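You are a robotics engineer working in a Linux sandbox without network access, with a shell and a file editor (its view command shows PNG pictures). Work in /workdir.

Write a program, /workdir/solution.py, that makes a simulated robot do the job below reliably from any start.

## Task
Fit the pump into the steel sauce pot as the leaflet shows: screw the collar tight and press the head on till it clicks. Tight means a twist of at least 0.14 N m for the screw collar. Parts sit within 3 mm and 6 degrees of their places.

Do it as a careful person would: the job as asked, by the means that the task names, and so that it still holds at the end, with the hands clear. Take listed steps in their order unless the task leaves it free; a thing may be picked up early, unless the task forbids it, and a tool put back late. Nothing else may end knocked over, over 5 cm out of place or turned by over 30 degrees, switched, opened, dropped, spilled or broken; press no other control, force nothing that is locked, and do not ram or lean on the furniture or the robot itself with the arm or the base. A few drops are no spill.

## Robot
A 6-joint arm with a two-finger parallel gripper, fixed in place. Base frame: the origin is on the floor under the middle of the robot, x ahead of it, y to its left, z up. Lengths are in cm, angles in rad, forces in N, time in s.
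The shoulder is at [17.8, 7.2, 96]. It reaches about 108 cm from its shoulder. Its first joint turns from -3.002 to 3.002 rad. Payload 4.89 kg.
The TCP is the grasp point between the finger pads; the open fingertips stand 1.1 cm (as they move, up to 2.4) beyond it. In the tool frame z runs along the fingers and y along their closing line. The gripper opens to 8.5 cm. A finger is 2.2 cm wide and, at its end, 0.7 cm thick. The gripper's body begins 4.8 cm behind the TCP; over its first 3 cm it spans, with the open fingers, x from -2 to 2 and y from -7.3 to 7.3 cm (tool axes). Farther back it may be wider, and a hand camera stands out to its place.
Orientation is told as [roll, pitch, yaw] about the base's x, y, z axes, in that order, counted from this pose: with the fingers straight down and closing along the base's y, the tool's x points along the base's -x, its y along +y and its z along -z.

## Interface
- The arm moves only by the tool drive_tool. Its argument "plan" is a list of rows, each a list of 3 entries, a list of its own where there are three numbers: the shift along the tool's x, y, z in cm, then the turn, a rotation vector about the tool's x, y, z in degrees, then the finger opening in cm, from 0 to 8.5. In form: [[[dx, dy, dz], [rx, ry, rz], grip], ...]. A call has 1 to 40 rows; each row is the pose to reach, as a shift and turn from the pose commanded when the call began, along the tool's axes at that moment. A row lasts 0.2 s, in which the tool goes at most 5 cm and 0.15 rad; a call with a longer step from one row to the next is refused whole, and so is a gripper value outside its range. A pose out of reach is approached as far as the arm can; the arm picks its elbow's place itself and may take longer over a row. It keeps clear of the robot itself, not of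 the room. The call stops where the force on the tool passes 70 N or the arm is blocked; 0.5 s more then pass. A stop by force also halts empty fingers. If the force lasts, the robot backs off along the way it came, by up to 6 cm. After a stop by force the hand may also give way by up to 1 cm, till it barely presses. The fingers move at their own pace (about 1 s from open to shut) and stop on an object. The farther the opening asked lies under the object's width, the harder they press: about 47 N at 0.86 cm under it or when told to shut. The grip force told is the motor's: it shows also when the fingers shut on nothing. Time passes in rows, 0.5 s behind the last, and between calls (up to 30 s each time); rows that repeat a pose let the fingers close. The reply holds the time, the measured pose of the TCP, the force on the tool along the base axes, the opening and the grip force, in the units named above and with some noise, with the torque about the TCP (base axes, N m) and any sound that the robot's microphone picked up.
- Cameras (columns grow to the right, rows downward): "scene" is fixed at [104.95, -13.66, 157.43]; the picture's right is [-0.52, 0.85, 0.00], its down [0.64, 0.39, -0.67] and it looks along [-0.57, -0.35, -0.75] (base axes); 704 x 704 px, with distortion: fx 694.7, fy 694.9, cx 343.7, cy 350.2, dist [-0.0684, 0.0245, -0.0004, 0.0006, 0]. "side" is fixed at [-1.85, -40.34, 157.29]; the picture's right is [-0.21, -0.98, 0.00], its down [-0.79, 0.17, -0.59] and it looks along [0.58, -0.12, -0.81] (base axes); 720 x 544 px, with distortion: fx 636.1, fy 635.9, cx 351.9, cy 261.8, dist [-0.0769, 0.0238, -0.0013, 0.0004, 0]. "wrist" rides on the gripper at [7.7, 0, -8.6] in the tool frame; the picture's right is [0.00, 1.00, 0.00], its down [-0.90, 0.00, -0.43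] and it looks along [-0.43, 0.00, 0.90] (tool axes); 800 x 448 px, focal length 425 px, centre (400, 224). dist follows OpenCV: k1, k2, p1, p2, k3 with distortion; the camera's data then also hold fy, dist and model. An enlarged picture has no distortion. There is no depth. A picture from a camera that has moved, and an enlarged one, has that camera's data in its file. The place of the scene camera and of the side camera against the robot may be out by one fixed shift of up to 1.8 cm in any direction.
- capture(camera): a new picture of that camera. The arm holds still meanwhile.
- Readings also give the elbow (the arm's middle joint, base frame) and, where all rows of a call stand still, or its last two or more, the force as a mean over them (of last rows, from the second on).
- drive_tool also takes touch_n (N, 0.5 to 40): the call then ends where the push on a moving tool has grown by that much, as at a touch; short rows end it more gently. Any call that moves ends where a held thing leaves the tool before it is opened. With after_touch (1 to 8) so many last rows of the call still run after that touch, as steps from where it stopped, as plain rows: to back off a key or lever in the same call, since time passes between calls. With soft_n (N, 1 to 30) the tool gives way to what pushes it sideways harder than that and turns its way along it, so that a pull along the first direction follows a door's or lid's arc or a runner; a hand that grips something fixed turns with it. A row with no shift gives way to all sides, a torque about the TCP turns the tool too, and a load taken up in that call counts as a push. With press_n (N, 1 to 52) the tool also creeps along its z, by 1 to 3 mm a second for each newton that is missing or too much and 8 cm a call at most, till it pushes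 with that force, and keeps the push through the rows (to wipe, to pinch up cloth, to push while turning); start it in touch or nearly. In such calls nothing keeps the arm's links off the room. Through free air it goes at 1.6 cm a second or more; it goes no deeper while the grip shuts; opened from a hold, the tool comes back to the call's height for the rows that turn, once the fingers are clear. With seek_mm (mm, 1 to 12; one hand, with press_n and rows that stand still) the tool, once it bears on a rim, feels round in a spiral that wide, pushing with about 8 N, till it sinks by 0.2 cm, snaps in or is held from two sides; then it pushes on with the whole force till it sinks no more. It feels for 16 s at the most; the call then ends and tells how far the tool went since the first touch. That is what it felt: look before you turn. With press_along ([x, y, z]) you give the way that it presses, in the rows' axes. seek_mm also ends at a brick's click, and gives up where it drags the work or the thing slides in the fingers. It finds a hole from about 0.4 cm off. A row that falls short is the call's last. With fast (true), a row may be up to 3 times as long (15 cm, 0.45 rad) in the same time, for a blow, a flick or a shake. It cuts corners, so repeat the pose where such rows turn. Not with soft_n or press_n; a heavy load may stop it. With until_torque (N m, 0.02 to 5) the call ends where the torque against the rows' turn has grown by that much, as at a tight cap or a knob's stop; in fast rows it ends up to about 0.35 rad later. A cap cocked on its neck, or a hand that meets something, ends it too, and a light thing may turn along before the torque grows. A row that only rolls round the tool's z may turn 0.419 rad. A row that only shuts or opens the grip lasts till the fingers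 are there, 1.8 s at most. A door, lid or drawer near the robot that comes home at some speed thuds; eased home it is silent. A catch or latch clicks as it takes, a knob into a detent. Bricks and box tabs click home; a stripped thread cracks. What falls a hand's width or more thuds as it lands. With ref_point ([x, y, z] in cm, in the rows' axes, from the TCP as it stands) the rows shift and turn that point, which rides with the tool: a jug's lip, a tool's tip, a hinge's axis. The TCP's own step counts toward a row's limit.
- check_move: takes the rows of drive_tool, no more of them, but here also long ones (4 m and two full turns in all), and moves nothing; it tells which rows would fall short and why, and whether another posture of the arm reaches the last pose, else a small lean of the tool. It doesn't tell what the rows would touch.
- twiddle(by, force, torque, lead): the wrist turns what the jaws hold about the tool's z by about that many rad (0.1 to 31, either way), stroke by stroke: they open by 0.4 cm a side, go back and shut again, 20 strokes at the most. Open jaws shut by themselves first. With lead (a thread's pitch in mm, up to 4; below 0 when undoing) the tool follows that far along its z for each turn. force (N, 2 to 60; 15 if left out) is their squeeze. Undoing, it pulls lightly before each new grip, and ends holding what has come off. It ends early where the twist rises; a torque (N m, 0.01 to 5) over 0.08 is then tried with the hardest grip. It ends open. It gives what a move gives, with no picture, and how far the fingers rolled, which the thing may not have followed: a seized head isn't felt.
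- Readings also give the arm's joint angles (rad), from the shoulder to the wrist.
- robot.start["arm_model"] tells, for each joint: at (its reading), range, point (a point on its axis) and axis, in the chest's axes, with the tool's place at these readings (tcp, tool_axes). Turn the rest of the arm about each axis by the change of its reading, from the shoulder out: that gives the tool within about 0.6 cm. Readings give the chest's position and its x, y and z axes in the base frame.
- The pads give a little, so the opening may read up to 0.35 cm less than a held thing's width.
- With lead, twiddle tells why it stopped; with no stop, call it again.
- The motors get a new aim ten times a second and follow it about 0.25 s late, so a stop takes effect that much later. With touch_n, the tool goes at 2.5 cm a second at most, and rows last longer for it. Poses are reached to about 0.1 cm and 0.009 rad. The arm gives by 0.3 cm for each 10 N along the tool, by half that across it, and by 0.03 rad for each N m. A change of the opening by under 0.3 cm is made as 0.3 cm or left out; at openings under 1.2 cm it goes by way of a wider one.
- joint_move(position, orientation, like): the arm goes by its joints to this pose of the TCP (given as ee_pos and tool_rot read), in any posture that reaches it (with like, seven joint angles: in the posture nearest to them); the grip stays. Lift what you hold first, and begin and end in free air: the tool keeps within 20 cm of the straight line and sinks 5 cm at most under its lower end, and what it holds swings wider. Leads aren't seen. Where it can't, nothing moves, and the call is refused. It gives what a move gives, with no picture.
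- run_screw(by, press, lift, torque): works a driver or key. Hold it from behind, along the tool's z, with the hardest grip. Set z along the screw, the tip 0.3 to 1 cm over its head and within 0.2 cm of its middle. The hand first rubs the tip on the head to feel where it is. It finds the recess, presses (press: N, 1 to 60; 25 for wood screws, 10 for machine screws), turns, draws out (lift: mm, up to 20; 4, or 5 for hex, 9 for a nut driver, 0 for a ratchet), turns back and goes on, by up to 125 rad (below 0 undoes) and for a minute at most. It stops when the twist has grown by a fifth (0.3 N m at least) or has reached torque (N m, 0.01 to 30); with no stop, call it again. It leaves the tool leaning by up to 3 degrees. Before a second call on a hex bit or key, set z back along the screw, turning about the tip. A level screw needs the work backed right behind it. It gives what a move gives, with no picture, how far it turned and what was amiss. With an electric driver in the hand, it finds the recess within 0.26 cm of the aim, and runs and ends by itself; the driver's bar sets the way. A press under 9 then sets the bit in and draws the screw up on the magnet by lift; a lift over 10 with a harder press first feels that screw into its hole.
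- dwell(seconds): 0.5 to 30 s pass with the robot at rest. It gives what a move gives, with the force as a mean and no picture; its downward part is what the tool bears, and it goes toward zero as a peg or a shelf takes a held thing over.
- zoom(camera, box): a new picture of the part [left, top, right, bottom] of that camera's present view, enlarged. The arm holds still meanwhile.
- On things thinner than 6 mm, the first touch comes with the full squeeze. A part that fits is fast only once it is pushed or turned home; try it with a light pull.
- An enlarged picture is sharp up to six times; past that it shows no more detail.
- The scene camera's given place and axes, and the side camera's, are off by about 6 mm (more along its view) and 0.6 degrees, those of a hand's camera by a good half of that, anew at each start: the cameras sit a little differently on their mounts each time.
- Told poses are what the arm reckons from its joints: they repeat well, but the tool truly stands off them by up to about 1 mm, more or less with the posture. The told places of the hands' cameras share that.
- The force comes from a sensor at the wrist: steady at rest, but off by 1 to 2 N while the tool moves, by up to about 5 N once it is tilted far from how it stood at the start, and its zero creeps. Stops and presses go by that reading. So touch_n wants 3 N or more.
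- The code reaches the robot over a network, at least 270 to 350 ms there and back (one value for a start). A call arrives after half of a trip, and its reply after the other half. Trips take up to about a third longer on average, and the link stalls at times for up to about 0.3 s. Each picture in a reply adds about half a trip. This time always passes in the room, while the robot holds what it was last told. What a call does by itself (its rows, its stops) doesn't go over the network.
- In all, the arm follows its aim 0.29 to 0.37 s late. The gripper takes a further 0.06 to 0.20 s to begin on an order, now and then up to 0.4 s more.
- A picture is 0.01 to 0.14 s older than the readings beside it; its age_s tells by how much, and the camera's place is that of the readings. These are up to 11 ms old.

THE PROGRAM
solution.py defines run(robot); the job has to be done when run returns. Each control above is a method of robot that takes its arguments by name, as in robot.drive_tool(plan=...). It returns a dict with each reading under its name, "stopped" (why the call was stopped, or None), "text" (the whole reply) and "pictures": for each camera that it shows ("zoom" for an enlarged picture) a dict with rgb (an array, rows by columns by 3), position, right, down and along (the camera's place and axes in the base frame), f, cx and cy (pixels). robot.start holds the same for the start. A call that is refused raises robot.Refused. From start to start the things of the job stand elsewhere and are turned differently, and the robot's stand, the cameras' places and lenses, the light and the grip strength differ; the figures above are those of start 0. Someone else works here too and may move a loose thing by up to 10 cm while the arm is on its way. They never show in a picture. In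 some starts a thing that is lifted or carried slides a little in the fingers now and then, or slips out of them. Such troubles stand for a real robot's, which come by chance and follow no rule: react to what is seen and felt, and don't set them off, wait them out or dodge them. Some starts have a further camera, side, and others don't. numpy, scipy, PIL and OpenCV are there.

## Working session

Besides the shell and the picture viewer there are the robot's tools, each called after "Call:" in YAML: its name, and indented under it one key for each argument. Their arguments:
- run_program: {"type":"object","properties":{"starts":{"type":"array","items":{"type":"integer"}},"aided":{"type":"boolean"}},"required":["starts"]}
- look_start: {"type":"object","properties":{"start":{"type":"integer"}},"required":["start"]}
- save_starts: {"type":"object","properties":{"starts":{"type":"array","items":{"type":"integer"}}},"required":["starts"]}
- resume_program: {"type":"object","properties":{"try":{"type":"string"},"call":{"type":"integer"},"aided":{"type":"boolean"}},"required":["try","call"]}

Start 0 reads:
clock: 0.0
ee_pos: [42.42, -34.23, 107.22]
tool_rot: [0.0, -0.002, 0.0]
ft_force: [0.0, 0.0, 0.0]
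ft_torque: [0.0, 0.0, 0.0]
gripper_width: 8.52
finger_force: 0.1
joint angles: [-1.026, -0.01, 0.0, 1.763, 1.754, 1.569, -1.026]
elbow: [6.39, 0.68, 138.5]
chest position: [0.0, -0.0, 96.0]
chest axes: [[1.0, 0.0, 0.0], [0.0, 1.0, 0.0], [0.0, 0.0, 1.0]]
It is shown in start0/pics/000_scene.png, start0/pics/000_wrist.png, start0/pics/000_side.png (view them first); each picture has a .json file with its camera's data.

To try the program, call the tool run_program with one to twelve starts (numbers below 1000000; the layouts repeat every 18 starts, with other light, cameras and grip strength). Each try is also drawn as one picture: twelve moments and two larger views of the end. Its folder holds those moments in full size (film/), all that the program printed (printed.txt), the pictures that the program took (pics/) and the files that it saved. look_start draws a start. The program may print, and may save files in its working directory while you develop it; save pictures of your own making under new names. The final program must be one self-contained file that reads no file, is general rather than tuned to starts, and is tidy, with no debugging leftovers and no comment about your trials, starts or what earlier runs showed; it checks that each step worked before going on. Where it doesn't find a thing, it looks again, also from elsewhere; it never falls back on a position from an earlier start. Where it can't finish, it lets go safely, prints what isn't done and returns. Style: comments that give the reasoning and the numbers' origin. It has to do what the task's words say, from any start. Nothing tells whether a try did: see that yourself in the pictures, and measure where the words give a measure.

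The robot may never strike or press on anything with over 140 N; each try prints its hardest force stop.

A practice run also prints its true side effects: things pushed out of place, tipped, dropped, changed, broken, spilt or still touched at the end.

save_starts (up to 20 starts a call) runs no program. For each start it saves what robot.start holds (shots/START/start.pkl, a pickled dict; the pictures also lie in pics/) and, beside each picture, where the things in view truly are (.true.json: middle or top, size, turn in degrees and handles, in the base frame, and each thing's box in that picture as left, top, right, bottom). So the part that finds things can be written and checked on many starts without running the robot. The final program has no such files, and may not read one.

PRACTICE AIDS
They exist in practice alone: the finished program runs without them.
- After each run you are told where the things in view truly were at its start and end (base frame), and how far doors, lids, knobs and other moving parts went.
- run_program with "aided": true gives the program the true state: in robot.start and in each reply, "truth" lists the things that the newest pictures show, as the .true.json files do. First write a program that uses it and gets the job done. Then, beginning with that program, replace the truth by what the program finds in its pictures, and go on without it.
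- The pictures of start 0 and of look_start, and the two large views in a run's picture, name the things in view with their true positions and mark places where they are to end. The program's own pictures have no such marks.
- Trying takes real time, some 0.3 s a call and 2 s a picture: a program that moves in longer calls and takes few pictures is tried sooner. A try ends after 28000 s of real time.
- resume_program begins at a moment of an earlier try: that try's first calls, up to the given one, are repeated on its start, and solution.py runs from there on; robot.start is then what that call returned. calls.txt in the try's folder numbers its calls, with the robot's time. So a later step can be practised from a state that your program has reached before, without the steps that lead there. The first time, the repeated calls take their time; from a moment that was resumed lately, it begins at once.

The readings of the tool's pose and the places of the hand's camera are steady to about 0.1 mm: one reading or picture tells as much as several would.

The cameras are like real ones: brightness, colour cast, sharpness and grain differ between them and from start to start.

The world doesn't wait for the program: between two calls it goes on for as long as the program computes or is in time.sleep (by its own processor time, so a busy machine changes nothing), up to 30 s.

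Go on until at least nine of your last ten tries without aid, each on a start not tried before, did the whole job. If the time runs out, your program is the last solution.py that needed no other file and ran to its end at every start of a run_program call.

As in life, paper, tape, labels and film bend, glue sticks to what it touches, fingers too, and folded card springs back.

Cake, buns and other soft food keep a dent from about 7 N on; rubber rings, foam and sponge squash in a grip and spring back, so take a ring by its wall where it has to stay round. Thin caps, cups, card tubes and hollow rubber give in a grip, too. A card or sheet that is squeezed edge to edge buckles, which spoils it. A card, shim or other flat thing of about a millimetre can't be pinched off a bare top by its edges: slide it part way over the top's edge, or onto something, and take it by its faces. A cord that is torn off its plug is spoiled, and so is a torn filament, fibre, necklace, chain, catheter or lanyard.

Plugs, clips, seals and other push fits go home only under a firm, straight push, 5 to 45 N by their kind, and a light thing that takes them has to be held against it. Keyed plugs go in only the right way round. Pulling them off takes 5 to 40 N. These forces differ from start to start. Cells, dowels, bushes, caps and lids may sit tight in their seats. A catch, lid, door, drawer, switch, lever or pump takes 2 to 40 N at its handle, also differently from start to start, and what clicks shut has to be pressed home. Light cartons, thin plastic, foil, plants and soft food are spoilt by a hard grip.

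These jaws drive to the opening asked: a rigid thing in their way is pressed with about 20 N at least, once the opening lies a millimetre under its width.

```bash
cd /workdir; ls -laR . | head -50; cat start0/pics/*.json; nproc; free -g; python3 -c "import cv2, scipy, numpy, sys; print(cv2.__version__, scipy.__version__, numpy.__version__, sys.version)"
```

```text
.:
total 16
drwxr-xr-x  4 agent agent 4096 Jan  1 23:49 .
drwxr-xr-x 22 root  root  4096 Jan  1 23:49 ..
drwxr-xr-x  2 agent agent 4096 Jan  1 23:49 pics
drwxr-xr-x  3 agent agent 4096 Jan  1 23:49 start0

./pics:
total 8
drwxr-xr-x 2 agent agent 4096 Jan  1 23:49 .
drwxr-xr-x 4 agent agent 4096 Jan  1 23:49 ..

./start0:
total 12
drwxr-xr-x 3 agent agent 4096 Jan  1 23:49 .
drwxr-xr-x 4 agent agent 4096 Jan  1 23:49 ..
drwxr-xr-x 2 agent agent 4096 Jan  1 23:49 pics

./start0/pics:
total 1616
drwxr-xr-x 2 agent agent   4096 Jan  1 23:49 .
drwxr-xr-x 3 agent agent   4096 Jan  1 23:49 ..
-rw-r--r-- 1 agent agent    274 Jan  1  1970 000_scene.json
-rw-r--r-- 1 agent agent 687062 Jan  1  1970 000_scene.png
-rw-r--r-- 1 agent agent    276 Jan  1  1970 000_side.json
-rw-r--r-- 1 agent agent 548993 Jan  1  1970 000_side.png
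-rw-r--r-- 1 agent agent    190 Jan  1  1970 000_wrist.json
-rw-r--r-- 1 agent agent 389893 Jan  1  1970 000_wrist.png
{"position": [104.95, -13.66, 157.43], "right": [-0.5249, 0.8512, 0.0], "down": [0.6357, 0.392, -0.665], "along": [-0.566, -0.3491, -0.7468], "f": 694.7, "cx": 343.7, "cy": 350.2, "fy": 694.9, "dist": [-0.0684, 0.0245, -0.0004, 0.0006, 0], "model": "radial", "age_s": 0.105}{"position": [-1.85, -40.34, 157.29], "right": [-0.2106, -0.9776, 0.0], "down": [-0.788, 0.1698, -0.5918], "along": [0.5785, -0.1246, -0.8061], "f": 636.1, "cx": 351.9, "cy": 261.8, "fy": 635.9, "dist": [-0.0769, 0.0238, -0.0013, 0.0004, 0], "model": "radial", "age_s": 0.055}{"position": [34.71, -34.22, 115.8], "right": [0.0011, 1.0, 0.0], "down": [0.9026, -0.001, 0.4305], "along": [0.4305, -0.0005, -0.9026], "f": 425.3, "cx": 400.0, "cy": 224.0, "age_s": 0.041}2
               total        used        free      shared  buff/cache   available
Mem:               3           0           3           0           0           3
Swap:              0           0           0
4.12.0 1.16.1 2.3.5 3.13.15 (main, Aug  5 2026, 12:25:43) [GCC 15.3.0]
```

View /workdir/start0/pics/000_scene.png

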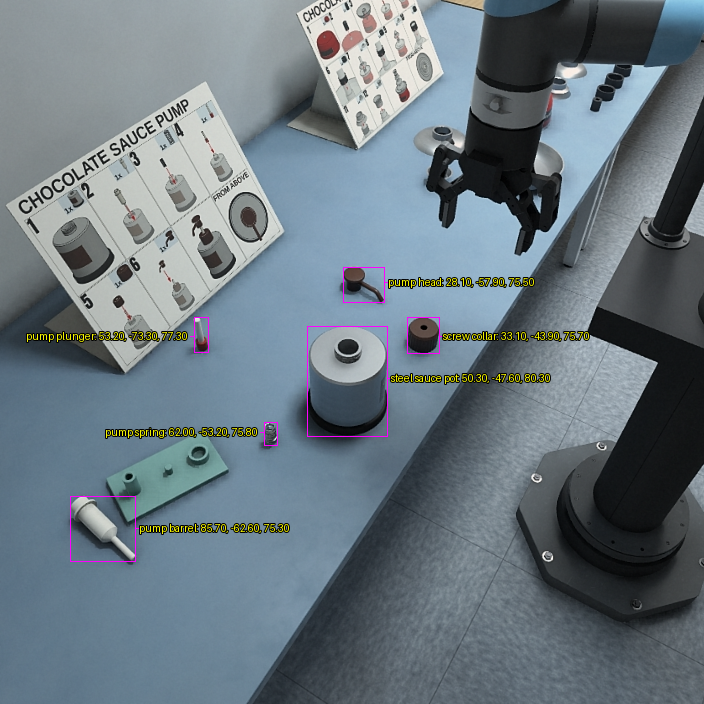

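View /workdir/start0/pics/000_wrist.png

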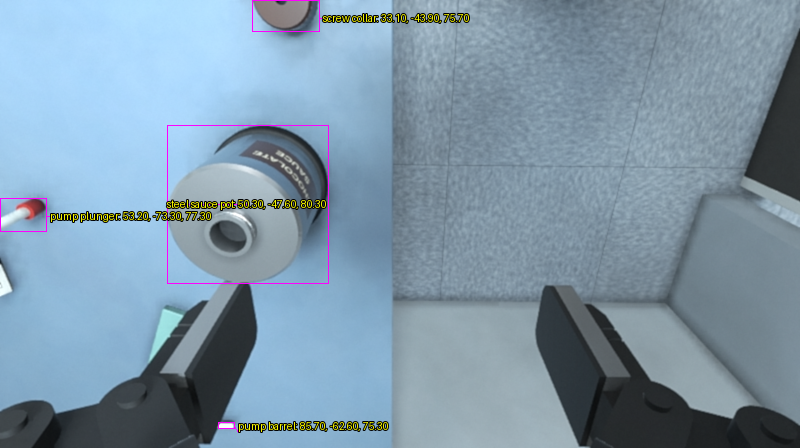

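View /workdir/start0/pics/000_side.png

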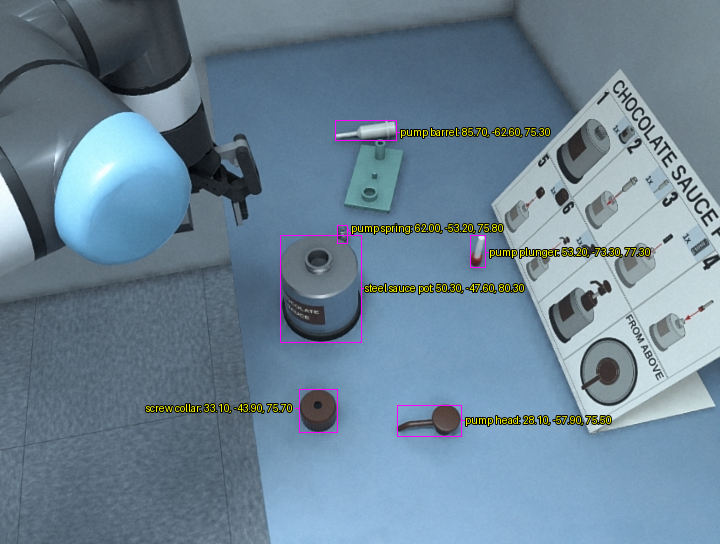

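Call:
save_starts:
  starts: [0,1,2,3,4,5,6,7,8,9,10,11,12,13,14,15,16,17]

```text
shots/0: start.pkl, pics/000_scene.true.json, pics/000_wrist.true.json, pics/000_side.true.json
shots/1: start.pkl, pics/000_scene.true.json, pics/000_wrist.true.json, pics/000_side.true.json
shots/2: start.pkl, pics/000_scene.true.json, pics/000_wrist.true.json, pics/000_side.true.json
shots/3: start.pkl, pics/000_scene.true.json, pics/000_wrist.true.json, pics/000_side.true.json
shots/4: start.pkl, pics/000_scene.true.json, pics/000_wrist.true.json, pics/000_side.true.json
shots/5: start.pkl, pics/000_scene.true.json, pics/000_wrist.true.json, pics/000_side.true.json
shots/6: start.pkl, pics/000_scene.true.json, pics/000_wrist.true.json, pics/000_side.true.json
shots/7: start.pkl, pics/000_scene.true.json, pics/000_wrist.true.json, pics/000_side.true.json
shots/8: start.pkl, pics/000_scene.true.json, pics/000_wrist.true.json, pics/000_side.true.json
shots/9: start.pkl, pics/000_scene.true.json, pics/000_wrist.true.json, pics/000_side.true.json
shots/10: start.pkl, pics/000_scene.true.json, pics/000_wrist.true.json, pics/000_side.true.json
shots/11: start.pkl, pics/000_scene.true.json, pics/000_wrist.true.json, pics/000_side.true.json
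shots/12: start.pkl, pics/000_scene.true.json, pics/000_wrist.true.json, pics/000_side.true.json
shots/13: start.pkl, pics/000_scene.true.json, pics/000_wrist.true.json, pics/000_side.true.json
shots/14: start.pkl, pics/000_scene.true.json, pics/000_wrist.true.json, pics/000_side.true.json
shots/15: start.pkl, pics/000_scene.true.json, pics/000_wrist.true.json, pics/000_side.true.json
shots/16: start.pkl, pics/000_scene.true.json, pics/000_wrist.true.json, pics/000_side.true.json
shots/17: start.pkl, pics/000_scene.true.json, pics/000_wrist.true.json, pics/000_side.true.json
```

```bash
cd /workdir; ls -R shots/0; cat shots/0/pics/000_scene.true.json; echo; python3 -c "
import pickle
s=pickle.load(open('shots/0/start.pkl','rb'))
for k,v in s.items():
    if k=='pictures':
        for c,p in v.items():
            print(c,{a:(b.shape if hasattr(b,'shape') else b) for a,b in p.items()})
    else: print(k,v)
"
```

```text
shots/0:
pics
start.pkl

shots/0/pics:
000_scene.json
000_scene.png
000_scene.true.json
000_side.json
000_side.png
000_side.true.json
000_wrist.json
000_wrist.png
000_wrist.true.json
{"time_s": 0.0, "things": [{"name": "steel sauce pot", "centre": [50.3, -47.6, 80.3], "size": [12.0, 12.0, 12.6], "yaw": -138.0, "tilt": 0, "foot_top_z": [74.0, 86.6], "box": [307, 326, 387, 436]}, {"name": "pump barrel", "centre": [85.7, -62.6, 75.3], "size": [3.5, 3.5, 11.2], "yaw": -173.0, "tilt": 84, "foot_top_z": [72.5, 78.2], "box": [70, 496, 135, 561]}, {"name": "pump spring", "centre": [62.0, -53.2, 75.8], "size": [1.6, 1.5, 3.6], "yaw": 160.0, "tilt": 0, "foot_top_z": [74.0, 77.6], "box": [264, 422, 277, 445]}, {"name": "pump plunger", "centre": [53.2, -73.3, 77.3], "size": [1.8, 1.8, 6.6], "yaw": -63.0, "tilt": 0, "foot_top_z": [74.0, 80.6], "box": [194, 317, 208,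 352]}, {"name": "screw collar", "centre": [33.1, -43.9, 75.7], "size": [4.9, 4.9, 3.4], "yaw": -5.0, "tilt": 0, "foot_top_z": [74.0, 77.4], "box": [407, 317, 439, 353]}, {"name": "pump head", "centre": [28.1, -57.9, 75.5], "size": [3.8, 8.4, 3.1], "yaw": 172.0, "tilt": 0, "foot_top_z": [74.0, 77.1], "box": [343, 267, 384, 302]}]}
stopped None
text clock: 0.0
ee_pos: [42.42, -34.23, 107.22]
tool_rot: [0.0, -0.002, 0.0]
ft_force: [0.0, 0.0, 0.0]
ft_torque: [0.0, 0.0, 0.0]
gripper_width: 8.52
finger_force: 0.1
joint angles: [-1.026, -0.01, 0.0, 1.763, 1.754, 1.569, -1.026]
elbow: [6.39, 0.68, 138.5]
chest position: [0.0, -0.0, 96.0]
chest axes: [[1.0, 0.0, 0.0], [0.0, 1.0, 0.0], [0.0, 0.0, 1.0]]
clock 0.0
ee_pos [42.42, -34.23, 107.22]
tool_rot [0.0, -0.002, 0.0]
ft_force [0.0, 0.0, 0.0]
ft_torque [0.0, 0.0, 0.0]
gripper_width 8.52
finger_force 0.1
joint angles [-1.026, -0.01, 0.0, 1.763, 1.754, 1.569, -1.026]
elbow [6.39, 0.68, 138.5]
chest position [0.0, -0.0, 96.0]
chest axes [[1.0, 0.0, 0.0], [0.0, 1.0, 0.0], [0.0, 0.0, 1.0]]
scene {'position': (3,), 'right': (3,), 'down': (3,), 'along': (3,), 'f': 694.7, 'cx': 343.7, 'cy': 350.2, 'fy': 694.9, 'dist': (5,), 'model': 'radial', 'age_s': 0.105, 'rgb': (704, 704, 3)}
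wrist {'position': (3,), 'right': (3,), 'down': (3,), 'along': (3,), 'f': 425.3, 'cx': 400.0, 'cy': 224.0, 'age_s': 0.041, 'rgb': (448, 800, 3)}
side {'position': (3,), 'right': (3,), 'down': (3,), 'along': (3,), 'f': 636.1, 'cx': 351.9, 'cy': 261.8, 'fy': 635.9, 'dist': (5,), 'model': 'radial', 'age_s': 0.055, 'rgb': (544, 720, 3)}
arm_model {'at': [-1.02643, -0.0103, 0.0, 1.76296, 1.75388, 1.56888, -1.0259], 'range': [[-2.96706, 2.96706], [-1.65806, 1.95477], [0.0, 0.0], [0.03491, 2.86234], [-1.15192, 4.76475], [-2.96706, 2.96706], [-3.05433, 3.05433]], 'point': [[6.0, 0.0, 0.0], [17.81, 7.15, 0.0], [17.81, 7.15, 0.0], [6.37, 0.74, 42.5], [26.34, -32.25, 35.41], [37.2, -25.67, 35.41], [42.4, -34.23, 25.42]], 'axis': [[0.0, 0.0, 1.0], [0.8555, 0.5178, 0.0], [0.0, 0.0, 0.0], [0.8555, 0.5178, 0.0], [-0.8555, -0.5178, 0.0], [-0.5178, 0.8555, -0.0013], [0.0022, -0.0001, -1.0]], 'slides': [False, False, False, False, False, False, False], 'tcp': [42.43, -34.23, 11.22], 'tool_axes': [[-1.0, 0.0006, -0.0022], [0.0006, 1.0, -0.0001], [0.0022, -0.0001, -1.0]]}
```

```bash
cd /workdir; python3 -c "
import pickle,json,glob
for i in range(18):
    s=pickle.load(open(f'shots/{i}/start.pkl','rb'))
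    print('==',i,s['ee_pos'],s['tool_rot'],s.get('chest_position'),[(c,p['rgb'].shape,p['position'],p['f']) for c,p in s['pictures'].items()])
    t=json.load(open(f'shots/{i}/pics/000_scene.true.json'))
    for o in (t if isinstance(t,list) else t.get('things',t)):
        print('   ',o)
" | cut -c1-400 | head -150
```

```text
== 0 [42.42, -34.23, 107.22] [0.0, -0.002, 0.0] None [('scene', (704, 704, 3), array([104.95, -13.66, 157.43]), 694.7), ('wrist', (448, 800, 3), array([ 34.71, -34.22, 115.8 ]), 425.3), ('side', (544, 720, 3), array([ -1.85, -40.34, 157.29]), 636.1)]
    {'name': 'steel sauce pot', 'centre': [50.3, -47.6, 80.3], 'size': [12.0, 12.0, 12.6], 'yaw': -138.0, 'tilt': 0, 'foot_top_z': [74.0, 86.6], 'box': [307, 326, 387, 436]}
    {'name': 'pump barrel', 'centre': [85.7, -62.6, 75.3], 'size': [3.5, 3.5, 11.2], 'yaw': -173.0, 'tilt': 84, 'foot_top_z': [72.5, 78.2], 'box': [70, 496, 135, 561]}
    {'name': 'pump spring', 'centre': [62.0, -53.2, 75.8], 'size': [1.6, 1.5, 3.6], 'yaw': 160.0, 'tilt': 0, 'foot_top_z': [74.0, 77.6], 'box': [264, 422, 277, 445]}
    {'name': 'pump plunger', 'centre': [53.2, -73.3, 77.3], 'size': [1.8, 1.8, 6.6], 'yaw': -63.0, 'tilt': 0, 'foot_top_z': [74.0, 80.6], 'box': [194, 317, 208, 352]}
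    {'name': 'screw collar', 'centre': [33.1, -43.9, 75.7], 'size': [4.9, 4.9, 3.4], 'yaw': -5.0, 'tilt': 0, 'foot_top_z': [74.0, 77.4], 'box': [407, 317, 439, 353]}
    {'name': 'pump head', 'centre': [28.1, -57.9, 75.5], 'size': [3.8, 8.4, 3.1], 'yaw': 172.0, 'tilt': 0, 'foot_top_z': [74.0, 77.1], 'box': [343, 267, 384, 302]}
== 1 [33.72, -36.4, 105.75] [-0.002, 0.0, 0.002] None [('scene', (704, 704, 3), array([ 20.98, -85.21, 153.79]), 672.9), ('wrist', (448, 800, 3), array([ 26.04, -36.39, 114.35]), 425.3), ('side', (544, 720, 3), array([ 50.71, -17.06, 169.87]), 603.4)]
    {'name': 'steel sauce pot', 'centre': [52.8, -40.6, 80.3], 'size': [12.0, 12.0, 12.6], 'yaw': -149.0, 'tilt': 0, 'foot_top_z': [74.0, 86.6], 'box': [221, 298, 312, 413]}
    {'name': 'pump barrel', 'centre': [83.2, -48.0, 75.3], 'size': [3.5, 3.5, 11.2], 'yaw': 118.0, 'tilt': 84, 'foot_top_z': [72.3, 78.4], 'box': [436, 250, 458, 313]}
    {'name': 'pump spring', 'centre': [57.4, -53.2, 75.8], 'size': [1.6, 1.5, 3.6], 'yaw': 45.0, 'tilt': 0, 'foot_top_z': [74.0, 77.6], 'box': [351, 389, 363, 413]}
    {'name': 'pump plunger', 'centre': [56.6, -58.2, 77.3], 'size': [1.8, 1.8, 6.6], 'yaw': -106.0, 'tilt': 0, 'foot_top_z': [74.0, 80.6], 'box': [373, 405, 388, 439]}
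    {'name': 'screw collar', 'centre': [37.8, -54.6, 75.7], 'size': [4.9, 4.9, 3.4], 'yaw': -128.0, 'tilt': 0, 'foot_top_z': [74.0, 77.4], 'box': [236, 483, 279, 530]}
    {'name': 'pump head', 'centre': [36.6, -45.6, 75.5], 'size': [3.8, 8.4, 3.1], 'yaw': 128.0, 'tilt': 0, 'foot_top_z': [74.0, 77.1], 'box': [183, 442, 215, 498]}
== 2 [46.44, -16.64, 105.64] [0.0, 0.0, 0.002] None [('scene', (704, 704, 3), array([-37.74, -24.53, 161.02]), 879.9), ('wrist', (448, 800, 3), array([ 38.74, -16.62, 114.29]), 425.3), ('side', (544, 720, 3), array([109.17, -14.93, 158.84]), 647.5)]
    {'name': 'steel sauce pot', 'centre': [47.6, -43.7, 80.3], 'size': [12.0, 12.0, 12.6], 'yaw': -177.0, 'tilt': 0, 'foot_top_z': [74.0, 86.6], 'box': [269, 375, 355, 492]}
    {'name': 'pump barrel', 'centre': [76.3, -49.6, 75.3], 'size': [3.5, 3.5, 11.2], 'yaw': 26.0, 'tilt': 84, 'foot_top_z': [72.7, 78.0], 'box': [279, 309, 338, 348]}
    {'name': 'pump spring', 'centre': [51.7, -53.3, 75.8], 'size': [1.6, 1.5, 3.6], 'yaw': -164.0, 'tilt': 0, 'foot_top_z': [74.0, 77.6], 'box': [365, 408, 377, 433]}
    {'name': 'pump plunger', 'centre': [88.2, -45.1, 77.3], 'size': [1.8, 1.8, 6.6], 'yaw': -153.0, 'tilt': 0, 'foot_top_z': [74.0, 80.6], 'box': [261, 269, 272, 304]}
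    {'name': 'screw collar', 'centre': [59.6, -58.6, 75.7], 'size': [4.9, 4.9, 3.4], 'yaw': 163.0, 'tilt': 0, 'foot_top_z': [74.0, 77.4], 'box': [373, 365, 406, 402]}
    {'name': 'pump head', 'centre': [50.0, -63.1, 75.5], 'size': [3.8, 8.4, 3.1], 'yaw': 103.0, 'tilt': 0, 'foot_top_z': [74.0, 77.1], 'box': [420, 405, 461, 443]}
== 3 [8.37, -45.41, 107.14] [-0.002, 0.0, 0.0] None [('scene', (704, 704, 3), array([102.42,  -3.92, 153.76]), 704.7), ('wrist', (448, 800, 3), array([  0.69, -45.37, 115.75]), 425.3), ('side', (544, 720, 3), array([-17.11, -57.48, 153.83]), 680.0)]
    {'name': 'steel sauce pot', 'centre': [58.7, -51.3, 80.3], 'size': [12.0, 12.0, 12.6], 'yaw': -115.0, 'tilt': 0, 'foot_top_z': [74.0, 86.6], 'box': [290, 331, 374, 445]}
    {'name': 'pump barrel', 'centre': [67.2, -61.0, 75.3], 'size': [3.5, 3.5, 11.2], 'yaw': 115.0, 'tilt': 84, 'foot_top_z': [72.6, 78.1], 'box': [216, 375, 264, 433]}
    {'name': 'pump spring', 'centre': [83.0, -57.0, 75.8], 'size': [1.6, 1.5, 3.6], 'yaw': 38.0, 'tilt': 0, 'foot_top_z': [74.0, 77.6], 'box': [160, 468, 177, 492]}
    {'name': 'pump plunger', 'centre': [78.9, -32.9, 77.3], 'size': [1.8, 1.8, 6.6], 'yaw': -67.0, 'tilt': 0, 'foot_top_z': [74.0, 80.6], 'box': [308, 559, 324, 596]}
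    {'name': 'screw collar', 'centre': [57.6, -37.4, 75.7], 'size': [4.9, 4.9, 3.4], 'yaw': 30.0, 'tilt': 0, 'foot_top_z': [74.0, 77.4], 'box': [391, 435, 429, 479]}
    {'name': 'pump head', 'centre': [42.7, -59.5, 75.5], 'size': [3.8, 8.4, 3.1], 'yaw': -53.0, 'tilt': 0, 'foot_top_z': [74.0, 77.1], 'box': [356, 308, 380, 345]}
    {'name': 'fountain crown', 'centre': [-3.5, -51.8, 75.3], 'size': [5.4, 5.4, 2.7], 'yaw': 0.0, 'tilt': 0, 'foot_top_z': [74.0, 76.7], 'box': [558, 210, 587, 237]}
    {'name': 'fountain basin', 'centre': [-16.5, -39.3, 75.5], 'size': [17.8, 17.8, 3.1], 'yaw': 180.0, 'tilt': 0, 'foot_top_z': [74.0, 77.1], 'box': [619, 190, 711, 252]}
    {'name': 'large tier', 'centre': [-18.0, -58.3, 75.5], 'size': [12.4, 12.1, 3.0], 'yaw': -180.0, 'tilt': 0, 'foot_top_z': [74.0, 77.0], 'box': [551, 169, 613, 206]}
== 4 [49.5, -0.19, 101.75] [0.0, 0.0, 0.0] None [('scene', (704, 704, 3), array([ 96.19,  -5.51, 160.06]), 645.8), ('wrist', (448, 800, 3), array([ 41.78,  -0.19, 110.38]), 425.3), ('side', (544, 720, 3), array([  4.1 ,  -5.6 , 160.11]), 694.9)]
    {'name': 'steel sauce pot', 'centre': [45.4, -48.5, 80.3], 'size': [12.0, 12.0, 12.6], 'yaw': -113.0, 'tilt': 0, 'foot_top_z': [74.0, 86.6], 'box': [235, 275, 313, 374]}
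    {'name': 'pump barrel', 'centre': [80.9, -46.7, 75.3], 'size': [3.5, 3.5, 11.2], 'yaw': -135.0, 'tilt': 84, 'foot_top_z': [72.6, 78.0], 'box': [103, 500, 186, 535]}
    {'name': 'pump spring', 'centre': [62.4, -26.8, 74.8], 'size': [1.6, 1.5, 3.6], 'yaw': -176.0, 'tilt': 90, 'foot_top_z': [73.7, 75.8], 'box': [323, 474, 350, 494]}
    {'name': 'pump plunger', 'centre': [47.3, -31.1, 77.3], 'size': [1.8, 1.8, 6.6], 'yaw': 8.0, 'tilt': 0, 'foot_top_z': [74.0, 80.6], 'box': [356, 371, 368, 401]}
    {'name': 'screw collar', 'centre': [32.3, -38.0, 75.7], 'size': [4.9, 4.9, 3.4], 'yaw': 136.0, 'tilt': 0, 'foot_top_z': [74.0, 77.4], 'box': [356, 294, 385, 328]}
    {'name': 'pump head', 'centre': [18.4, -51.2, 75.5], 'size': [3.8, 8.4, 3.1], 'yaw': -77.0, 'tilt': 0, 'foot_top_z': [74.0, 77.1], 'box': [331, 224, 353, 255]}
    {'name': 'pump parts stand', 'centre': [62.1, -33.6, 76.2], 'size': [15.0, 8.0, 4.5], 'yaw': -169.0, 'tilt': 0, 'foot_top_z': [74.0, 78.5], 'box': [252, 412, 340, 517]}
== 5 [3.77, 46.41, 102.67] [0.0, 0.0, 0.0] None [('scene', (704, 704, 3), array([ 13.43, 112.84, 156.78]), 702.0), ('wrist', (448, 800, 3), array([ -3.93,  46.41, 111.29]), 425.3), ('side', (544, 720, 3), array([ 52.89,   5.39, 156.71]), 668.8)]
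    {'name': 'steel sauce pot', 'centre': [37.9, 56.0, 80.3], 'size': [12.0, 12.0, 12.6], 'yaw': 66.0, 'tilt': 0, 'foot_top_z': [74.0, 86.6], 'box': [345, 299, 430, 414]}
    {'name': 'pump barrel', 'centre': [31.1, 74.0, 75.3], 'size': [3.5, 3.5, 11.2], 'yaw': 160.0, 'tilt': 84, 'foot_top_z': [72.7, 78.0], 'box': [330, 468, 404, 526]}
    {'name': 'pump spring', 'centre': [48.8, 69.3, 75.8], 'size': [1.6, 1.5, 3.6], 'yaw': 103.0, 'tilt': 0, 'foot_top_z': [74.0, 77.6], 'box': [265, 397, 278, 421]}
    {'name': 'pump plunger', 'centre': [49.7, 83.2, 78.3], 'size': [1.8, 1.8, 6.6], 'yaw': 0.0, 'tilt': 0, 'foot_top_z': [75.0, 81.6], 'box': [196, 459, 215, 494]}
    {'name': 'screw collar', 'centre': [53.0, 54.0, 75.7], 'size': [4.9, 4.9, 3.4], 'yaw': 84.0, 'tilt': 0, 'foot_top_z': [74.0, 77.4], 'box': [286, 307, 320, 345]}
    {'name': 'pump head', 'centre': [40.1, 37.3, 75.5], 'size': [3.8, 8.4, 3.1], 'yaw': -129.0, 'tilt': 0, 'foot_top_z': [74.0, 77.1], 'box': [408, 261, 440, 307]}
== 6 [-1.33, -48.05, 107.77] [0.0, 0.0, 0.0] None [('scene', (704, 704, 3), array([ 93.7 ,  -9.58, 159.92]), 630.5), ('wrist', (448, 800, 3), array([ -9.01, -48.02, 116.39]), 425.3), ('side', (544, 720, 3), array([-22.06, -63.19, 159.92]), 694.9)]
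    {'name': 'steel sauce pot', 'centre': [46.3, -60.5, 80.3], 'size': [12.0, 12.0, 12.6], 'yaw': 5.0, 'tilt': 0, 'foot_top_z': [74.0, 86.6], 'box': [302, 304, 373, 400]}
    {'name': 'pump barrel', 'centre': [65.1, -34.8, 75.3], 'size': [3.5, 3.5, 11.2], 'yaw': -50.0, 'tilt': 84, 'foot_top_z': [72.9, 77.8], 'box': [358, 502, 383, 585]}
    {'name': 'pump spring', 'centre': [58.3, -56.2, 75.8], 'size': [1.6, 1.5, 3.6], 'yaw': -91.0, 'tilt': 0, 'foot_top_z': [74.0, 77.6], 'box': [295, 411, 307, 432]}
    {'name': 'pump plunger', 'centre': [82.3, -45.3, 77.3], 'size': [1.8, 1.8, 6.6], 'yaw': 24.0, 'tilt': 0, 'foot_top_z': [74.0, 80.6], 'box': [212, 555, 229, 584]}
    {'name': 'screw collar', 'centre': [54.1, -46.6, 75.7], 'size': [4.9, 4.9, 3.4], 'yaw': -28.0, 'tilt': 0, 'foot_top_z': [74.0, 77.4], 'box': [347, 424, 379, 462]}
    {'name': 'pump head', 'centre': [36.2, -39.5, 75.5], 'size': [3.8, 8.4, 3.1], 'yaw': -145.0, 'tilt': 0, 'foot_top_z': [74.0, 77.1], 'box': [447, 387, 497, 415]}
    {'name': 'fountain crown', 'centre': [-3.5, -56.8, 75.3], 'size': [5.4, 5.4, 2.7], 'yaw': 0.0, 'tilt': 0, 'foot_top_z': [74.0, 76.7], 'box': [514, 232, 540, 257]}
    {'name': 'fountain basin', 'centre': [-16.5, -44.3, 75.5], 'size': [17.8, 17.8, 3.1], 'yaw': 180.0, 'tilt': 0, 'foot_top_z': [74.0, 77.1], 'box': [570, 212, 660, 273]}
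    {'name': 'large tier', 'centre': [-18.0, -63.3, 75.5], 'size': [12.4, 12.1, 3.0], 'yaw': -180.0, 'tilt': 0, 'foot_top_z': [74.0, 77.0], 'box': [510, 190, 566, 226]}
== 7 [53.8, 15.7, 100.9] [0.003, 0.002, 0.002] None [('scene', (704, 704, 3), array([ -9.75,  66.88, 152.76]), 794.1), ('wrist', (448, 800, 3), array([ 46.11,  15.67, 109.52]), 425.3), ('side', (544, 720, 3), array([-46.89,  88.43, 214.71]), 694.9)]
    {'name': 'steel sauce pot', 'centre': [31.6, 47.2, 80.3], 'size': [12.0, 12.0, 12.6], 'yaw': -140.0, 'tilt': 0, 'foot_top_z': [74.0, 86.6], 'box': [202, 385, 319, 534]}
    {'name': 'pump barrel', 'centre': [31.6, 58.5, 75.3], 'size': [3.5, 3.5, 11.2], 'yaw': -114.0, 'tilt': 84, 'foot_top_z': [72.6, 78.1], 'box': [145, 487, 191, 588]}
    {'name': 'pump spring', 'centre': [51.0, 52.9, 75.8], 'size': [1.6, 1.5, 3.6], 'yaw': 14.0, 'tilt': 0, 'foot_top_z': [74.0, 77.6], 'box': [126, 373, 145, 400]}
    {'name': 'pump plunger', 'centre': [45.8, 38.4, 77.3], 'size': [1.8, 1.8, 6.6], 'yaw': -163.0, 'tilt': 0, 'foot_top_z': [74.0, 80.6], 'box': [254, 329, 270, 372]}
    {'name': 'screw collar', 'centre': [34.0, 31.7, 75.7], 'size': [4.9, 4.9, 3.4], 'yaw': -35.0, 'tilt': 0, 'foot_top_z': [74.0, 77.4], 'box': [342, 370, 385, 420]}
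    {'name': 'pump head', 'centre': [43.7, 30.4, 75.5], 'size': [3.8, 8.4, 3.1], 'yaw': 113.0, 'tilt': 0, 'foot_top_z': [74.0, 77.1], 'box': [297, 327, 356, 363]}
    {'name': 'leaflet', 'centre': [72.3, 40.8, 87.3], 'size': [42.0, 19.3, 26.5], 'yaw': -72.0, 'tilt': 0, 'foot_top_z': [74.0, 100.5], 'box': [-21, 6, 292, 385]}
    {'name': 'fountain crown', 'centre': [46.8, -8.5, 75.3], 'size': [5.4, 5.4, 2.7], 'yaw': 90.0, 'tilt': 0, 'foot_top_z': [74.0, 76.7], 'box': [511, 188, 549, 224]}
== 8 [45.11, 35.05, 106.26] [0.0, 0.0, 0.0] None [('scene', (704, 704, 3), array([-11.53,  97.27, 188.59]), 885.2), ('wrist', (448, 800, 3), array([ 37.42,  35.04, 114.87]), 425.3), ('side', (544, 720, 3), array([ 72.32,  82.64, 160.28]), 556.0)]
    {'name': 'steel sauce pot', 'centre': [51.4, 43.1, 80.3], 'size': [12.0, 12.0, 12.6], 'yaw': -10.0, 'tilt': 0, 'foot_top_z': [74.0, 86.6], 'box': [318, 249, 394, 351]}
    {'name': 'pump barrel', 'centre': [29.3, 63.9, 75.3], 'size': [3.5, 3.5, 11.2], 'yaw': 141.0, 'tilt': 84, 'foot_top_z': [72.6, 78.1], 'box': [307, 474, 387, 499]}
    {'name': 'pump spring', 'centre': [50.3, 63.9, 75.8], 'size': [1.6, 1.5, 3.6], 'yaw': -51.0, 'tilt': 0, 'foot_top_z': [74.0, 77.6], 'box': [250, 380, 263, 401]}
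    {'name': 'pump plunger', 'centre': [41.1, 61.7, 77.3], 'size': [1.8, 1.8, 6.6], 'yaw': 132.0, 'tilt': 0, 'foot_top_z': [74.0, 80.6], 'box': [300, 402, 313, 433]}
    {'name': 'screw collar', 'centre': [32.2, 49.7, 75.7], 'size': [4.9, 4.9, 3.4], 'yaw': 77.0, 'tilt': 0, 'foot_top_z': [74.0, 77.4], 'box': [390, 397, 424, 437]}
    {'name': 'pump head', 'centre': [51.3, 24.3, 75.5], 'size': [3.8, 8.4, 3.1], 'yaw': 3.0, 'tilt': 0, 'foot_top_z': [74.0, 77.1], 'box': [421, 245, 459, 275]}
== 9 [21.56, -39.32, 102.55] [0.0, 0.0, 0.0] None [('scene', (704, 704, 3), array([-23.7 , -63.63, 158.27]), 617.0), ('wrist', (448, 800, 3), array([ 13.91, -39.32, 111.17]), 425.3), ('side', (544, 720, 3), array([ 42.94,  -2.15, 159.02]), 667.8)]
    {'name': 'steel sauce pot', 'centre': [25.3, -53.3, 80.3], 'size': [12.0, 12.0, 12.6], 'yaw': 33.0, 'tilt': 0, 'foot_top_z': [74.0, 86.6], 'box': [264, 420, 346, 525]}
    {'name': 'pump barrel', 'centre': [35.3, -43.1, 75.3], 'size': [3.5, 3.5, 11.2], 'yaw': 120.0, 'tilt': 84, 'foot_top_z': [72.7, 78.0], 'box': [240, 406, 268, 459]}
    {'name': 'pump spring', 'centre': [57.7, -44.5, 74.8], 'size': [1.6, 1.5, 3.6], 'yaw': 117.0, 'tilt': 90, 'foot_top_z': [73.7, 75.8], 'box': [276, 328, 289, 343]}
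    {'name': 'pump plunger', 'centre': [54.2, -52.9, 74.8], 'size': [1.8, 1.8, 6.6], 'yaw': 23.0, 'tilt': 95, 'foot_top_z': [73.2, 76.3], 'box': [306, 346, 342, 360]}
    {'name': 'screw collar', 'centre': [27.7, -73.5, 75.7], 'size': [4.9, 4.9, 3.4], 'yaw': 85.0, 'tilt': 0, 'foot_top_z': [74.0, 77.4], 'box': [422, 461, 456, 499]}
    {'name': 'pump head', 'centre': [42.3, -63.7, 75.5], 'size': [3.8, 8.4, 3.1], 'yaw': 10.0, 'tilt': 0, 'foot_top_z': [74.0, 77.1], 'box': [356, 390, 404, 416]}
    {'name': 'pump parts stand', 'centre': [47.8, -45.6, 76.2], 'size': [15.0, 8.0, 4.5], 'yaw': -153.0, 'tilt': 0, 'foot_top_z': [74.0, 78.5], 'box': [248, 340, 316, 415]}
== 10 [55.99, 3.27, 108.62] [0.0, -0.002, 0.0] None [('scene', (704, 704, 3), array([ 18.59,  -5.67, 156.09]), 608.2), ('wrist', (448, 800, 3), array([ 48.28,   3.27, 117.23]), 425.3), ('side', (544, 720, 3), array([113.05,   3.86, 156.09]), 569.8)]
    {'name': 'steel sauce pot', 'centre': [62.6, -42.0, 80.3], 'size': [12.0, 12.0, 12.6], 'yaw': -42.0, 'tilt': 0, 'foot_top_z': [74.0, 86.6], 'box': [387, 360, 468, 462]}
    {'name': 'pump barrel', 'centre': [90.4, -39.8, 76.2], 'size': [3.5, 3.5, 11.2], 'yaw': 117.0, 'tilt': 97, 'foot_top_z': [73.8, 78.6], 'box': [307, 300, 360, 329]}
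    {'name': 'pump spring', 'centre': [74.7, -53.9, 75.8], 'size': [1.6, 1.5, 3.6], 'yaw': -22.0, 'tilt': 0, 'foot_top_z': [74.0, 77.6], 'box': [440, 338, 451, 358]}
    {'name': 'pump plunger', 'centre': [42.8, -53.9, 77.3], 'size': [1.8, 1.8, 6.6], 'yaw': 169.0, 'tilt': 0, 'foot_top_z': [74.0, 80.6], 'box': [554, 472, 576, 502]}
    {'name': 'screw collar', 'centre': [52.7, -60.3, 75.7], 'size': [4.9, 4.9, 3.4], 'yaw': -99.0, 'tilt': 0, 'foot_top_z': [74.0, 77.4], 'box': [536, 408, 572, 445]}
    {'name': 'pump head', 'centre': [66.0, -61.5, 75.5], 'size': [3.8, 8.4, 3.1], 'yaw': 87.0, 'tilt': 0, 'foot_top_z': [74.0, 77.1], 'box': [493, 354, 530, 389]}
== 11 [55.48, 7.94, 108.48] [0.0, -0.002, 0.002] None [('scene', (704, 704, 3), array([-15.2 ,  90.86, 147.67]), 706.9), ('wrist', (448, 800, 3), array([ 47.77,   7.96, 117.07]), 425.3), ('side', (544, 720, 3), array([ 11.97, -47.91, 166.29]), 694.9)]
    {'name': 'steel sauce pot', 'centre': [44.4, 50.9, 80.3], 'size': [12.0, 12.0, 12.6], 'yaw': -109.0, 'tilt': 0, 'foot_top_z': [74.0, 86.6], 'box': [261, 328, 346, 440]}
    {'name': 'pump barrel', 'centre': [36.0, 83.9, 75.3], 'size': [3.5, 3.5, 11.2], 'yaw': 76.0, 'tilt': 84, 'foot_top_z': [72.8, 77.9], 'box': [98, 522, 136, 611]}
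    {'name': 'pump spring', 'centre': [41.0, 63.9, 76.8], 'size': [1.6, 1.5, 3.6], 'yaw': -36.0, 'tilt': 0, 'foot_top_z': [75.0, 78.6], 'box': [233, 439, 248, 466]}
    {'name': 'pump plunger', 'centre': [55.4, 36.7, 77.3], 'size': [1.8, 1.8, 6.6], 'yaw': 9.0, 'tilt': 0, 'foot_top_z': [74.0, 80.6], 'box': [329, 301, 340, 338]}
    {'name': 'screw collar', 'centre': [42.1, 33.6, 75.7], 'size': [4.9, 4.9, 3.4], 'yaw': -37.0, 'tilt': 0, 'foot_top_z': [74.0, 77.4], 'box': [387, 343, 420, 380]}
    {'name': 'pump head', 'centre': [30.2, 55.1, 75.5], 'size': [3.8, 8.4, 3.1], 'yaw': -127.0, 'tilt': 0, 'foot_top_z': [74.0, 77.1], 'box': [328, 445, 357, 507]}
    {'name': 'fountain crown', 'centre': [46.8, -8.5, 75.3], 'size': [5.4, 5.4, 2.7], 'yaw': 90.0, 'tilt': 0, 'foot_top_z': [74.0, 76.7], 'box': [538, 243, 568, 269]}
    {'name': 'leaflet', 'centre': [71.0, 40.8, 87.3], 'size': [42.0, 19.3, 26.5], 'yaw': -85.0, 'tilt': 0, 'foot_top_z': [74.0, 100.5], 'box': [107, 113, 385, 383]}
== 12 [58.95, 20.03, 107.06] [0.0, -0.002, 0.0] None [('scene', (704, 704, 3), array([ 16.13,  96.84, 162.58]), 601.7), ('wrist', (448, 800, 3), array([ 51.24,  20.05, 115.67]), 425.3), ('side', (544, 720, 3), array([ 14.83,   0.48, 162.49]), 694.9)]
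    {'name': 'steel sauce pot', 'centre': [31.5, 43.3, 80.3], 'size': [12.0, 12.0, 12.6], 'yaw': 88.0, 'tilt': 0, 'foot_top_z': [74.0, 86.6], 'box': [358, 382, 432, 478]}
    {'name': 'pump barrel', 'centre': [45.5, 56.4, 75.3], 'size': [3.5, 3.5, 11.2], 'yaw': -60.0, 'tilt': 84, 'foot_top_z': [73.0, 77.7], 'box': [250, 460, 319, 481]}
    {'name': 'pump spring', 'centre': [43.1, 46.4, 75.8], 'size': [1.6, 1.5, 3.6], 'yaw': 100.0, 'tilt': 0, 'foot_top_z': [74.0, 77.6], 'box': [320, 421, 330, 440]}
    {'name': 'pump plunger', 'centre': [55.8, 60.7, 77.3], 'size': [1.8, 1.8, 6.6], 'yaw': -13.0, 'tilt': 0, 'foot_top_z': [74.0, 80.6], 'box': [208, 451, 223, 479]}
    {'name': 'screw collar', 'centre': [49.6, 41.7, 75.7], 'size': [4.9, 4.9, 3.4], 'yaw': 56.0, 'tilt': 0, 'foot_top_z': [74.0, 77.4], 'box': [290, 383, 318, 415]}
    {'name': 'pump head', 'centre': [38.0, 29.6, 75.5], 'size': [3.8, 8.4, 3.1], 'yaw': -147.0, 'tilt': 0, 'foot_top_z': [74.0, 77.1], 'box': [378, 351, 398, 383]}
    {'name': 'fountain crown', 'centre': [46.8, -3.5, 75.3], 'size': [5.4, 5.4, 2.7], 'yaw': 90.0, 'tilt': 0, 'foot_top_z': [74.0, 76.7], 'box': [399, 244, 423, 267]}
== 13 [8.95, 61.0, 109.46] [0.0, 0.0, 0.001] None [('scene', (704, 704, 3), array([ -3.22,  -9.37, 133.87]), 885.2), ('wrist', (448, 800, 3), array([  1.24,  61.  , 118.09]), 425.3), ('side', (544, 720, 3), array([ 76.72,  -6.48, 133.68]), 659.6)]
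    {'name': 'steel sauce pot', 'centre': [53.1, 63.5, 80.3], 'size': [12.0, 12.0, 12.6], 'yaw': 90.0, 'tilt': 0, 'foot_top_z': [74.0, 86.6], 'box': [317, 327, 414, 454]}
    {'name': 'pump barrel', 'centre': [47.5, 49.8, 75.3], 'size': [3.5, 3.5, 11.2], 'yaw': -12.0, 'tilt': 84, 'foot_top_z': [72.3, 78.3], 'box': [381, 459, 437, 522]}
    {'name': 'pump spring', 'centre': [28.3, 67.7, 75.8], 'size': [1.6, 1.5, 3.6], 'yaw': 167.0, 'tilt': 0, 'foot_top_z': [74.0, 77.6], 'box': [159, 452, 177, 485]}
    {'name': 'pump plunger', 'centre': [54.9, 54.2, 77.3], 'size': [1.8, 1.8, 6.6], 'yaw': 78.0, 'tilt': 0, 'foot_top_z': [74.0, 80.6], 'box': [419, 404, 435, 458]}
    {'name': 'screw collar', 'centre': [49.0, 36.2, 75.7], 'size': [4.9, 4.9, 3.4], 'yaw': -9.0, 'tilt': 0, 'foot_top_z': [74.0, 77.4], 'box': [478, 514, 530, 571]}
    {'name': 'pump head', 'centre': [35.9, 55.3, 75.5], 'size': [3.8, 8.4, 3.1], 'yaw': -40.0, 'tilt': 0, 'foot_top_z': [74.0, 77.1], 'box': [271, 465, 306, 532]}
== 14 [31.57, -35.69, 104.05] [0.0, 0.0, 0.0] None [('scene', (704, 704, 3), array([ -3.6 , -42.71, 143.92]), 762.4), ('wrist', (448, 800, 3), array([ 23.88, -35.68, 112.63]), 425.3), ('side', (544, 720, 3), array([100.17, -28.75, 143.98]), 570.2)]
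    {'name': 'steel sauce pot', 'centre': [40.8, -57.7, 80.3], 'size': [12.0, 12.0, 12.6], 'yaw': 169.0, 'tilt': 0, 'foot_top_z': [74.0, 86.6], 'box': [296, 333, 408, 485]}
    {'name': 'pump barrel', 'centre': [72.8, -53.7, 75.6], 'size': [3.5, 3.5, 11.2], 'yaw': 34.0, 'tilt': 88, 'foot_top_z': [73.2, 77.9], 'box': [215, 221, 282, 277]}
    {'name': 'pump spring', 'centre': [61.8, -60.4, 75.8], 'size': [1.6, 1.5, 3.6], 'yaw': 56.0, 'tilt': 0, 'foot_top_z': [74.0, 77.6], 'box': [312, 279, 325, 307]}
    {'name': 'pump plunger', 'centre': [50.9, -46.5, 77.3], 'size': [1.8, 1.8, 6.6], 'yaw': 3.0, 'tilt': 0, 'foot_top_z': [74.0, 80.6], 'box': [219, 354, 239, 400]}
    {'name': 'screw collar', 'centre': [48.3, -72.3, 75.7], 'size': [4.9, 4.9, 3.4], 'yaw': -103.0, 'tilt': 0, 'foot_top_z': [74.0, 77.4], 'box': [426, 324, 471, 373]}
    {'name': 'pump head', 'centre': [27.3, -51.5, 75.5], 'size': [3.8, 8.4, 3.1], 'yaw': 9.0, 'tilt': 0, 'foot_top_z': [74.0, 77.1], 'box': [293, 540, 375, 586]}
== 15 [48.9, 35.76, 105.53] [0.0, 0.002, 0.0] None [('scene', (704, 704, 3), array([1.3000e-01, 8.9680e+01, 1.6059e+02]), 634.9), ('wrist', (448, 800, 3), array([ 41.21,  35.75, 114.14]), 425.3), ('side', (544, 720, 3), array([ 58.66, -17.4 , 139.4 ]), 667.5)]
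    {'name': 'steel sauce pot', 'centre': [31.5, 43.4, 80.3], 'size': [12.0, 12.0, 12.6], 'yaw': -172.0, 'tilt': 0, 'foot_top_z': [74.0, 86.6], 'box': [372, 332, 454, 435]}
    {'name': 'pump barrel', 'centre': [52.4, 55.4, 75.3], 'size': [3.5, 3.5, 11.2], 'yaw': -49.0, 'tilt': 84, 'foot_top_z': [72.4, 78.2], 'box': [233, 354, 301, 375]}
    {'name': 'pump spring', 'centre': [33.9, 65.6, 75.8], 'size': [1.6, 1.5, 3.6], 'yaw': -32.0, 'tilt': 0, 'foot_top_z': [74.0, 77.6], 'box': [289, 466, 301, 486]}
    {'name': 'pump plunger', 'centre': [54.7, 55.5, 77.3], 'size': [1.8, 1.8, 6.6], 'yaw': -128.0, 'tilt': 0, 'foot_top_z': [74.0, 80.6], 'box': [250, 334, 262, 360]}
    {'name': 'screw collar', 'centre': [46.2, 40.4, 75.7], 'size': [4.9, 4.9, 3.4], 'yaw': 41.0, 'tilt': 0, 'foot_top_z': [74.0, 77.4], 'box': [343, 317, 373, 351]}
    {'name': 'pump head', 'centre': [49.9, 28.3, 75.5], 'size': [3.8, 8.4, 3.1], 'yaw': -158.0, 'tilt': 0, 'foot_top_z': [74.0, 77.1], 'box': [380, 264, 407, 305]}
    {'name': 'leaflet', 'centre': [72.3, 61.5, 87.3], 'size': [42.0, 19.3, 26.5], 'yaw': -95.0, 'tilt': 0, 'foot_top_z': [74.0, 100.5], 'box': [-22, 131, 297, 423]}
== 16 [32.68, 29.0, 101.16] [0.0, 0.001, 0.0] None [('scene', (704, 704, 3), array([ 54.41,  -5.35, 151.04]), 877.6), ('wrist', (448, 800, 3), array([ 24.98,  28.99, 109.75]), 425.3), ('side', (544, 720, 3), array([  5.01,  50.1 , 213.91]), 694.9)]
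    {'name': 'steel sauce pot', 'centre': [40.8, 52.1, 80.3], 'size': [12.0, 12.0, 12.6], 'yaw': 59.0, 'tilt': 0, 'foot_top_z': [74.0, 86.6], 'box': [255, 285, 370, 438]}
    {'name': 'pump barrel', 'centre': [33.6, 86.5, 75.3], 'size': [3.5, 3.5, 11.2], 'yaw': -77.0, 'tilt': 84, 'foot_top_z': [72.6, 78.1], 'box': [268, 160, 353, 187]}
    {'name': 'pump spring', 'centre': [49.8, 67.2, 75.8], 'size': [1.6, 1.5, 3.6], 'yaw': 141.0, 'tilt': 0, 'foot_top_z': [74.0, 77.6], 'box': [406, 277, 422, 307]}
    {'name': 'pump plunger', 'centre': [41.0, 81.7, 77.3], 'size': [1.8, 1.8, 6.6], 'yaw': -153.0, 'tilt': 0, 'foot_top_z': [74.0, 80.6], 'box': [352, 172, 366, 219]}
    {'name': 'screw collar', 'centre': [28.0, 38.5, 75.7], 'size': [4.9, 4.9, 3.4], 'yaw': -138.0, 'tilt': 0, 'foot_top_z': [74.0, 77.4], 'box': [132, 443, 187, 503]}
    {'name': 'pump head', 'centre': [55.4, 46.8, 75.5], 'size': [3.8, 8.4, 3.1], 'yaw': -83.0, 'tilt': 0, 'foot_top_z': [74.0, 77.1], 'box': [402, 422, 487, 465]}
    {'name': 'fountain crown', 'centre': [46.8, -3.5, 75.3], 'size': [5.4, 5.4, 2.7], 'yaw': 90.0, 'tilt': 0, 'foot_top_z': [74.0, 76.7]}
== 17 [26.35, 57.29, 108.48] [0.0, 0.0, 0.0] None [('scene', (704, 704, 3), array([  9.34, 107.56, 151.17]), 766.7), ('wrist', (448, 800, 3), array([ 18.69,  57.3 , 117.11]), 425.3), ('side', (544, 720, 3), array([ 14.49,  -5.44, 143.11]), 690.7)]
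    {'name': 'steel sauce pot', 'centre': [51.6, 52.1, 80.3], 'size': [12.0, 12.0, 12.6], 'yaw': 172.0, 'tilt': 0, 'foot_top_z': [74.0, 86.6], 'box': [234, 256, 329, 380]}
    {'name': 'pump barrel', 'centre': [39.9, 59.7, 75.3], 'size': [3.5, 3.5, 11.2], 'yaw': -155.0, 'tilt': 84, 'foot_top_z': [72.4, 78.3], 'box': [310, 379, 342, 455]}
    {'name': 'pump spring', 'centre': [50.0, 72.0, 75.8], 'size': [1.6, 1.5, 3.6], 'yaw': 122.0, 'tilt': 0, 'foot_top_z': [74.0, 77.6], 'box': [194, 436, 212, 463]}
    {'name': 'pump plunger', 'centre': [31.3, 60.3, 77.3], 'size': [1.8, 1.8, 6.6], 'yaw': -38.0, 'tilt': 0, 'foot_top_z': [74.0, 80.6], 'box': [382, 416, 398, 458]}
    {'name': 'screw collar', 'centre': [30.5, 79.2, 75.7], 'size': [4.9, 4.9, 3.4], 'yaw': 79.0, 'tilt': 0, 'foot_top_z': [74.0, 77.4], 'box': [288, 550, 337, 608]}
    {'name': 'pump head', 'centre': [35.1, 34.1, 75.5], 'size': [3.8, 8.4, 3.1], 'yaw': -8.0, 'tilt': 0, 'foot_top_z': [74.0, 77.1], 'box': [430, 283, 470, 322]}
    {'name': 'pump parts stand', 'centre': [41.8, 81.0, 76.2], 'size': [15.0, 8.0, 4.5], 'yaw': -90.0, 'tilt': 0, 'foot_top_z': [74.0, 78.5], 'box': [142, 479, 284, 625]}
```

```bash
cd /workdir; mkdir -p view; python3 -c "
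import pickle,cv2,numpy as np
for g in range(0,18,6):
    ims=[]
    for i in range(g,g+6):
        s=pickle.load(open(f'shots/{i}/start.pkl','rb'))
        im=s['pictures']['scene']['rgb'][:,:,::-1].copy()
        cv2.putText(im,str(i),(10,40),0,1.3,(0,255,255),2)
        ims.append(im)
    cv2.imwrite(f'view/m{g}.png',np.vstack([np.hstack(ims[:3]),np.hstack(ims[3:])]))
"
```

```text
(no output)
```

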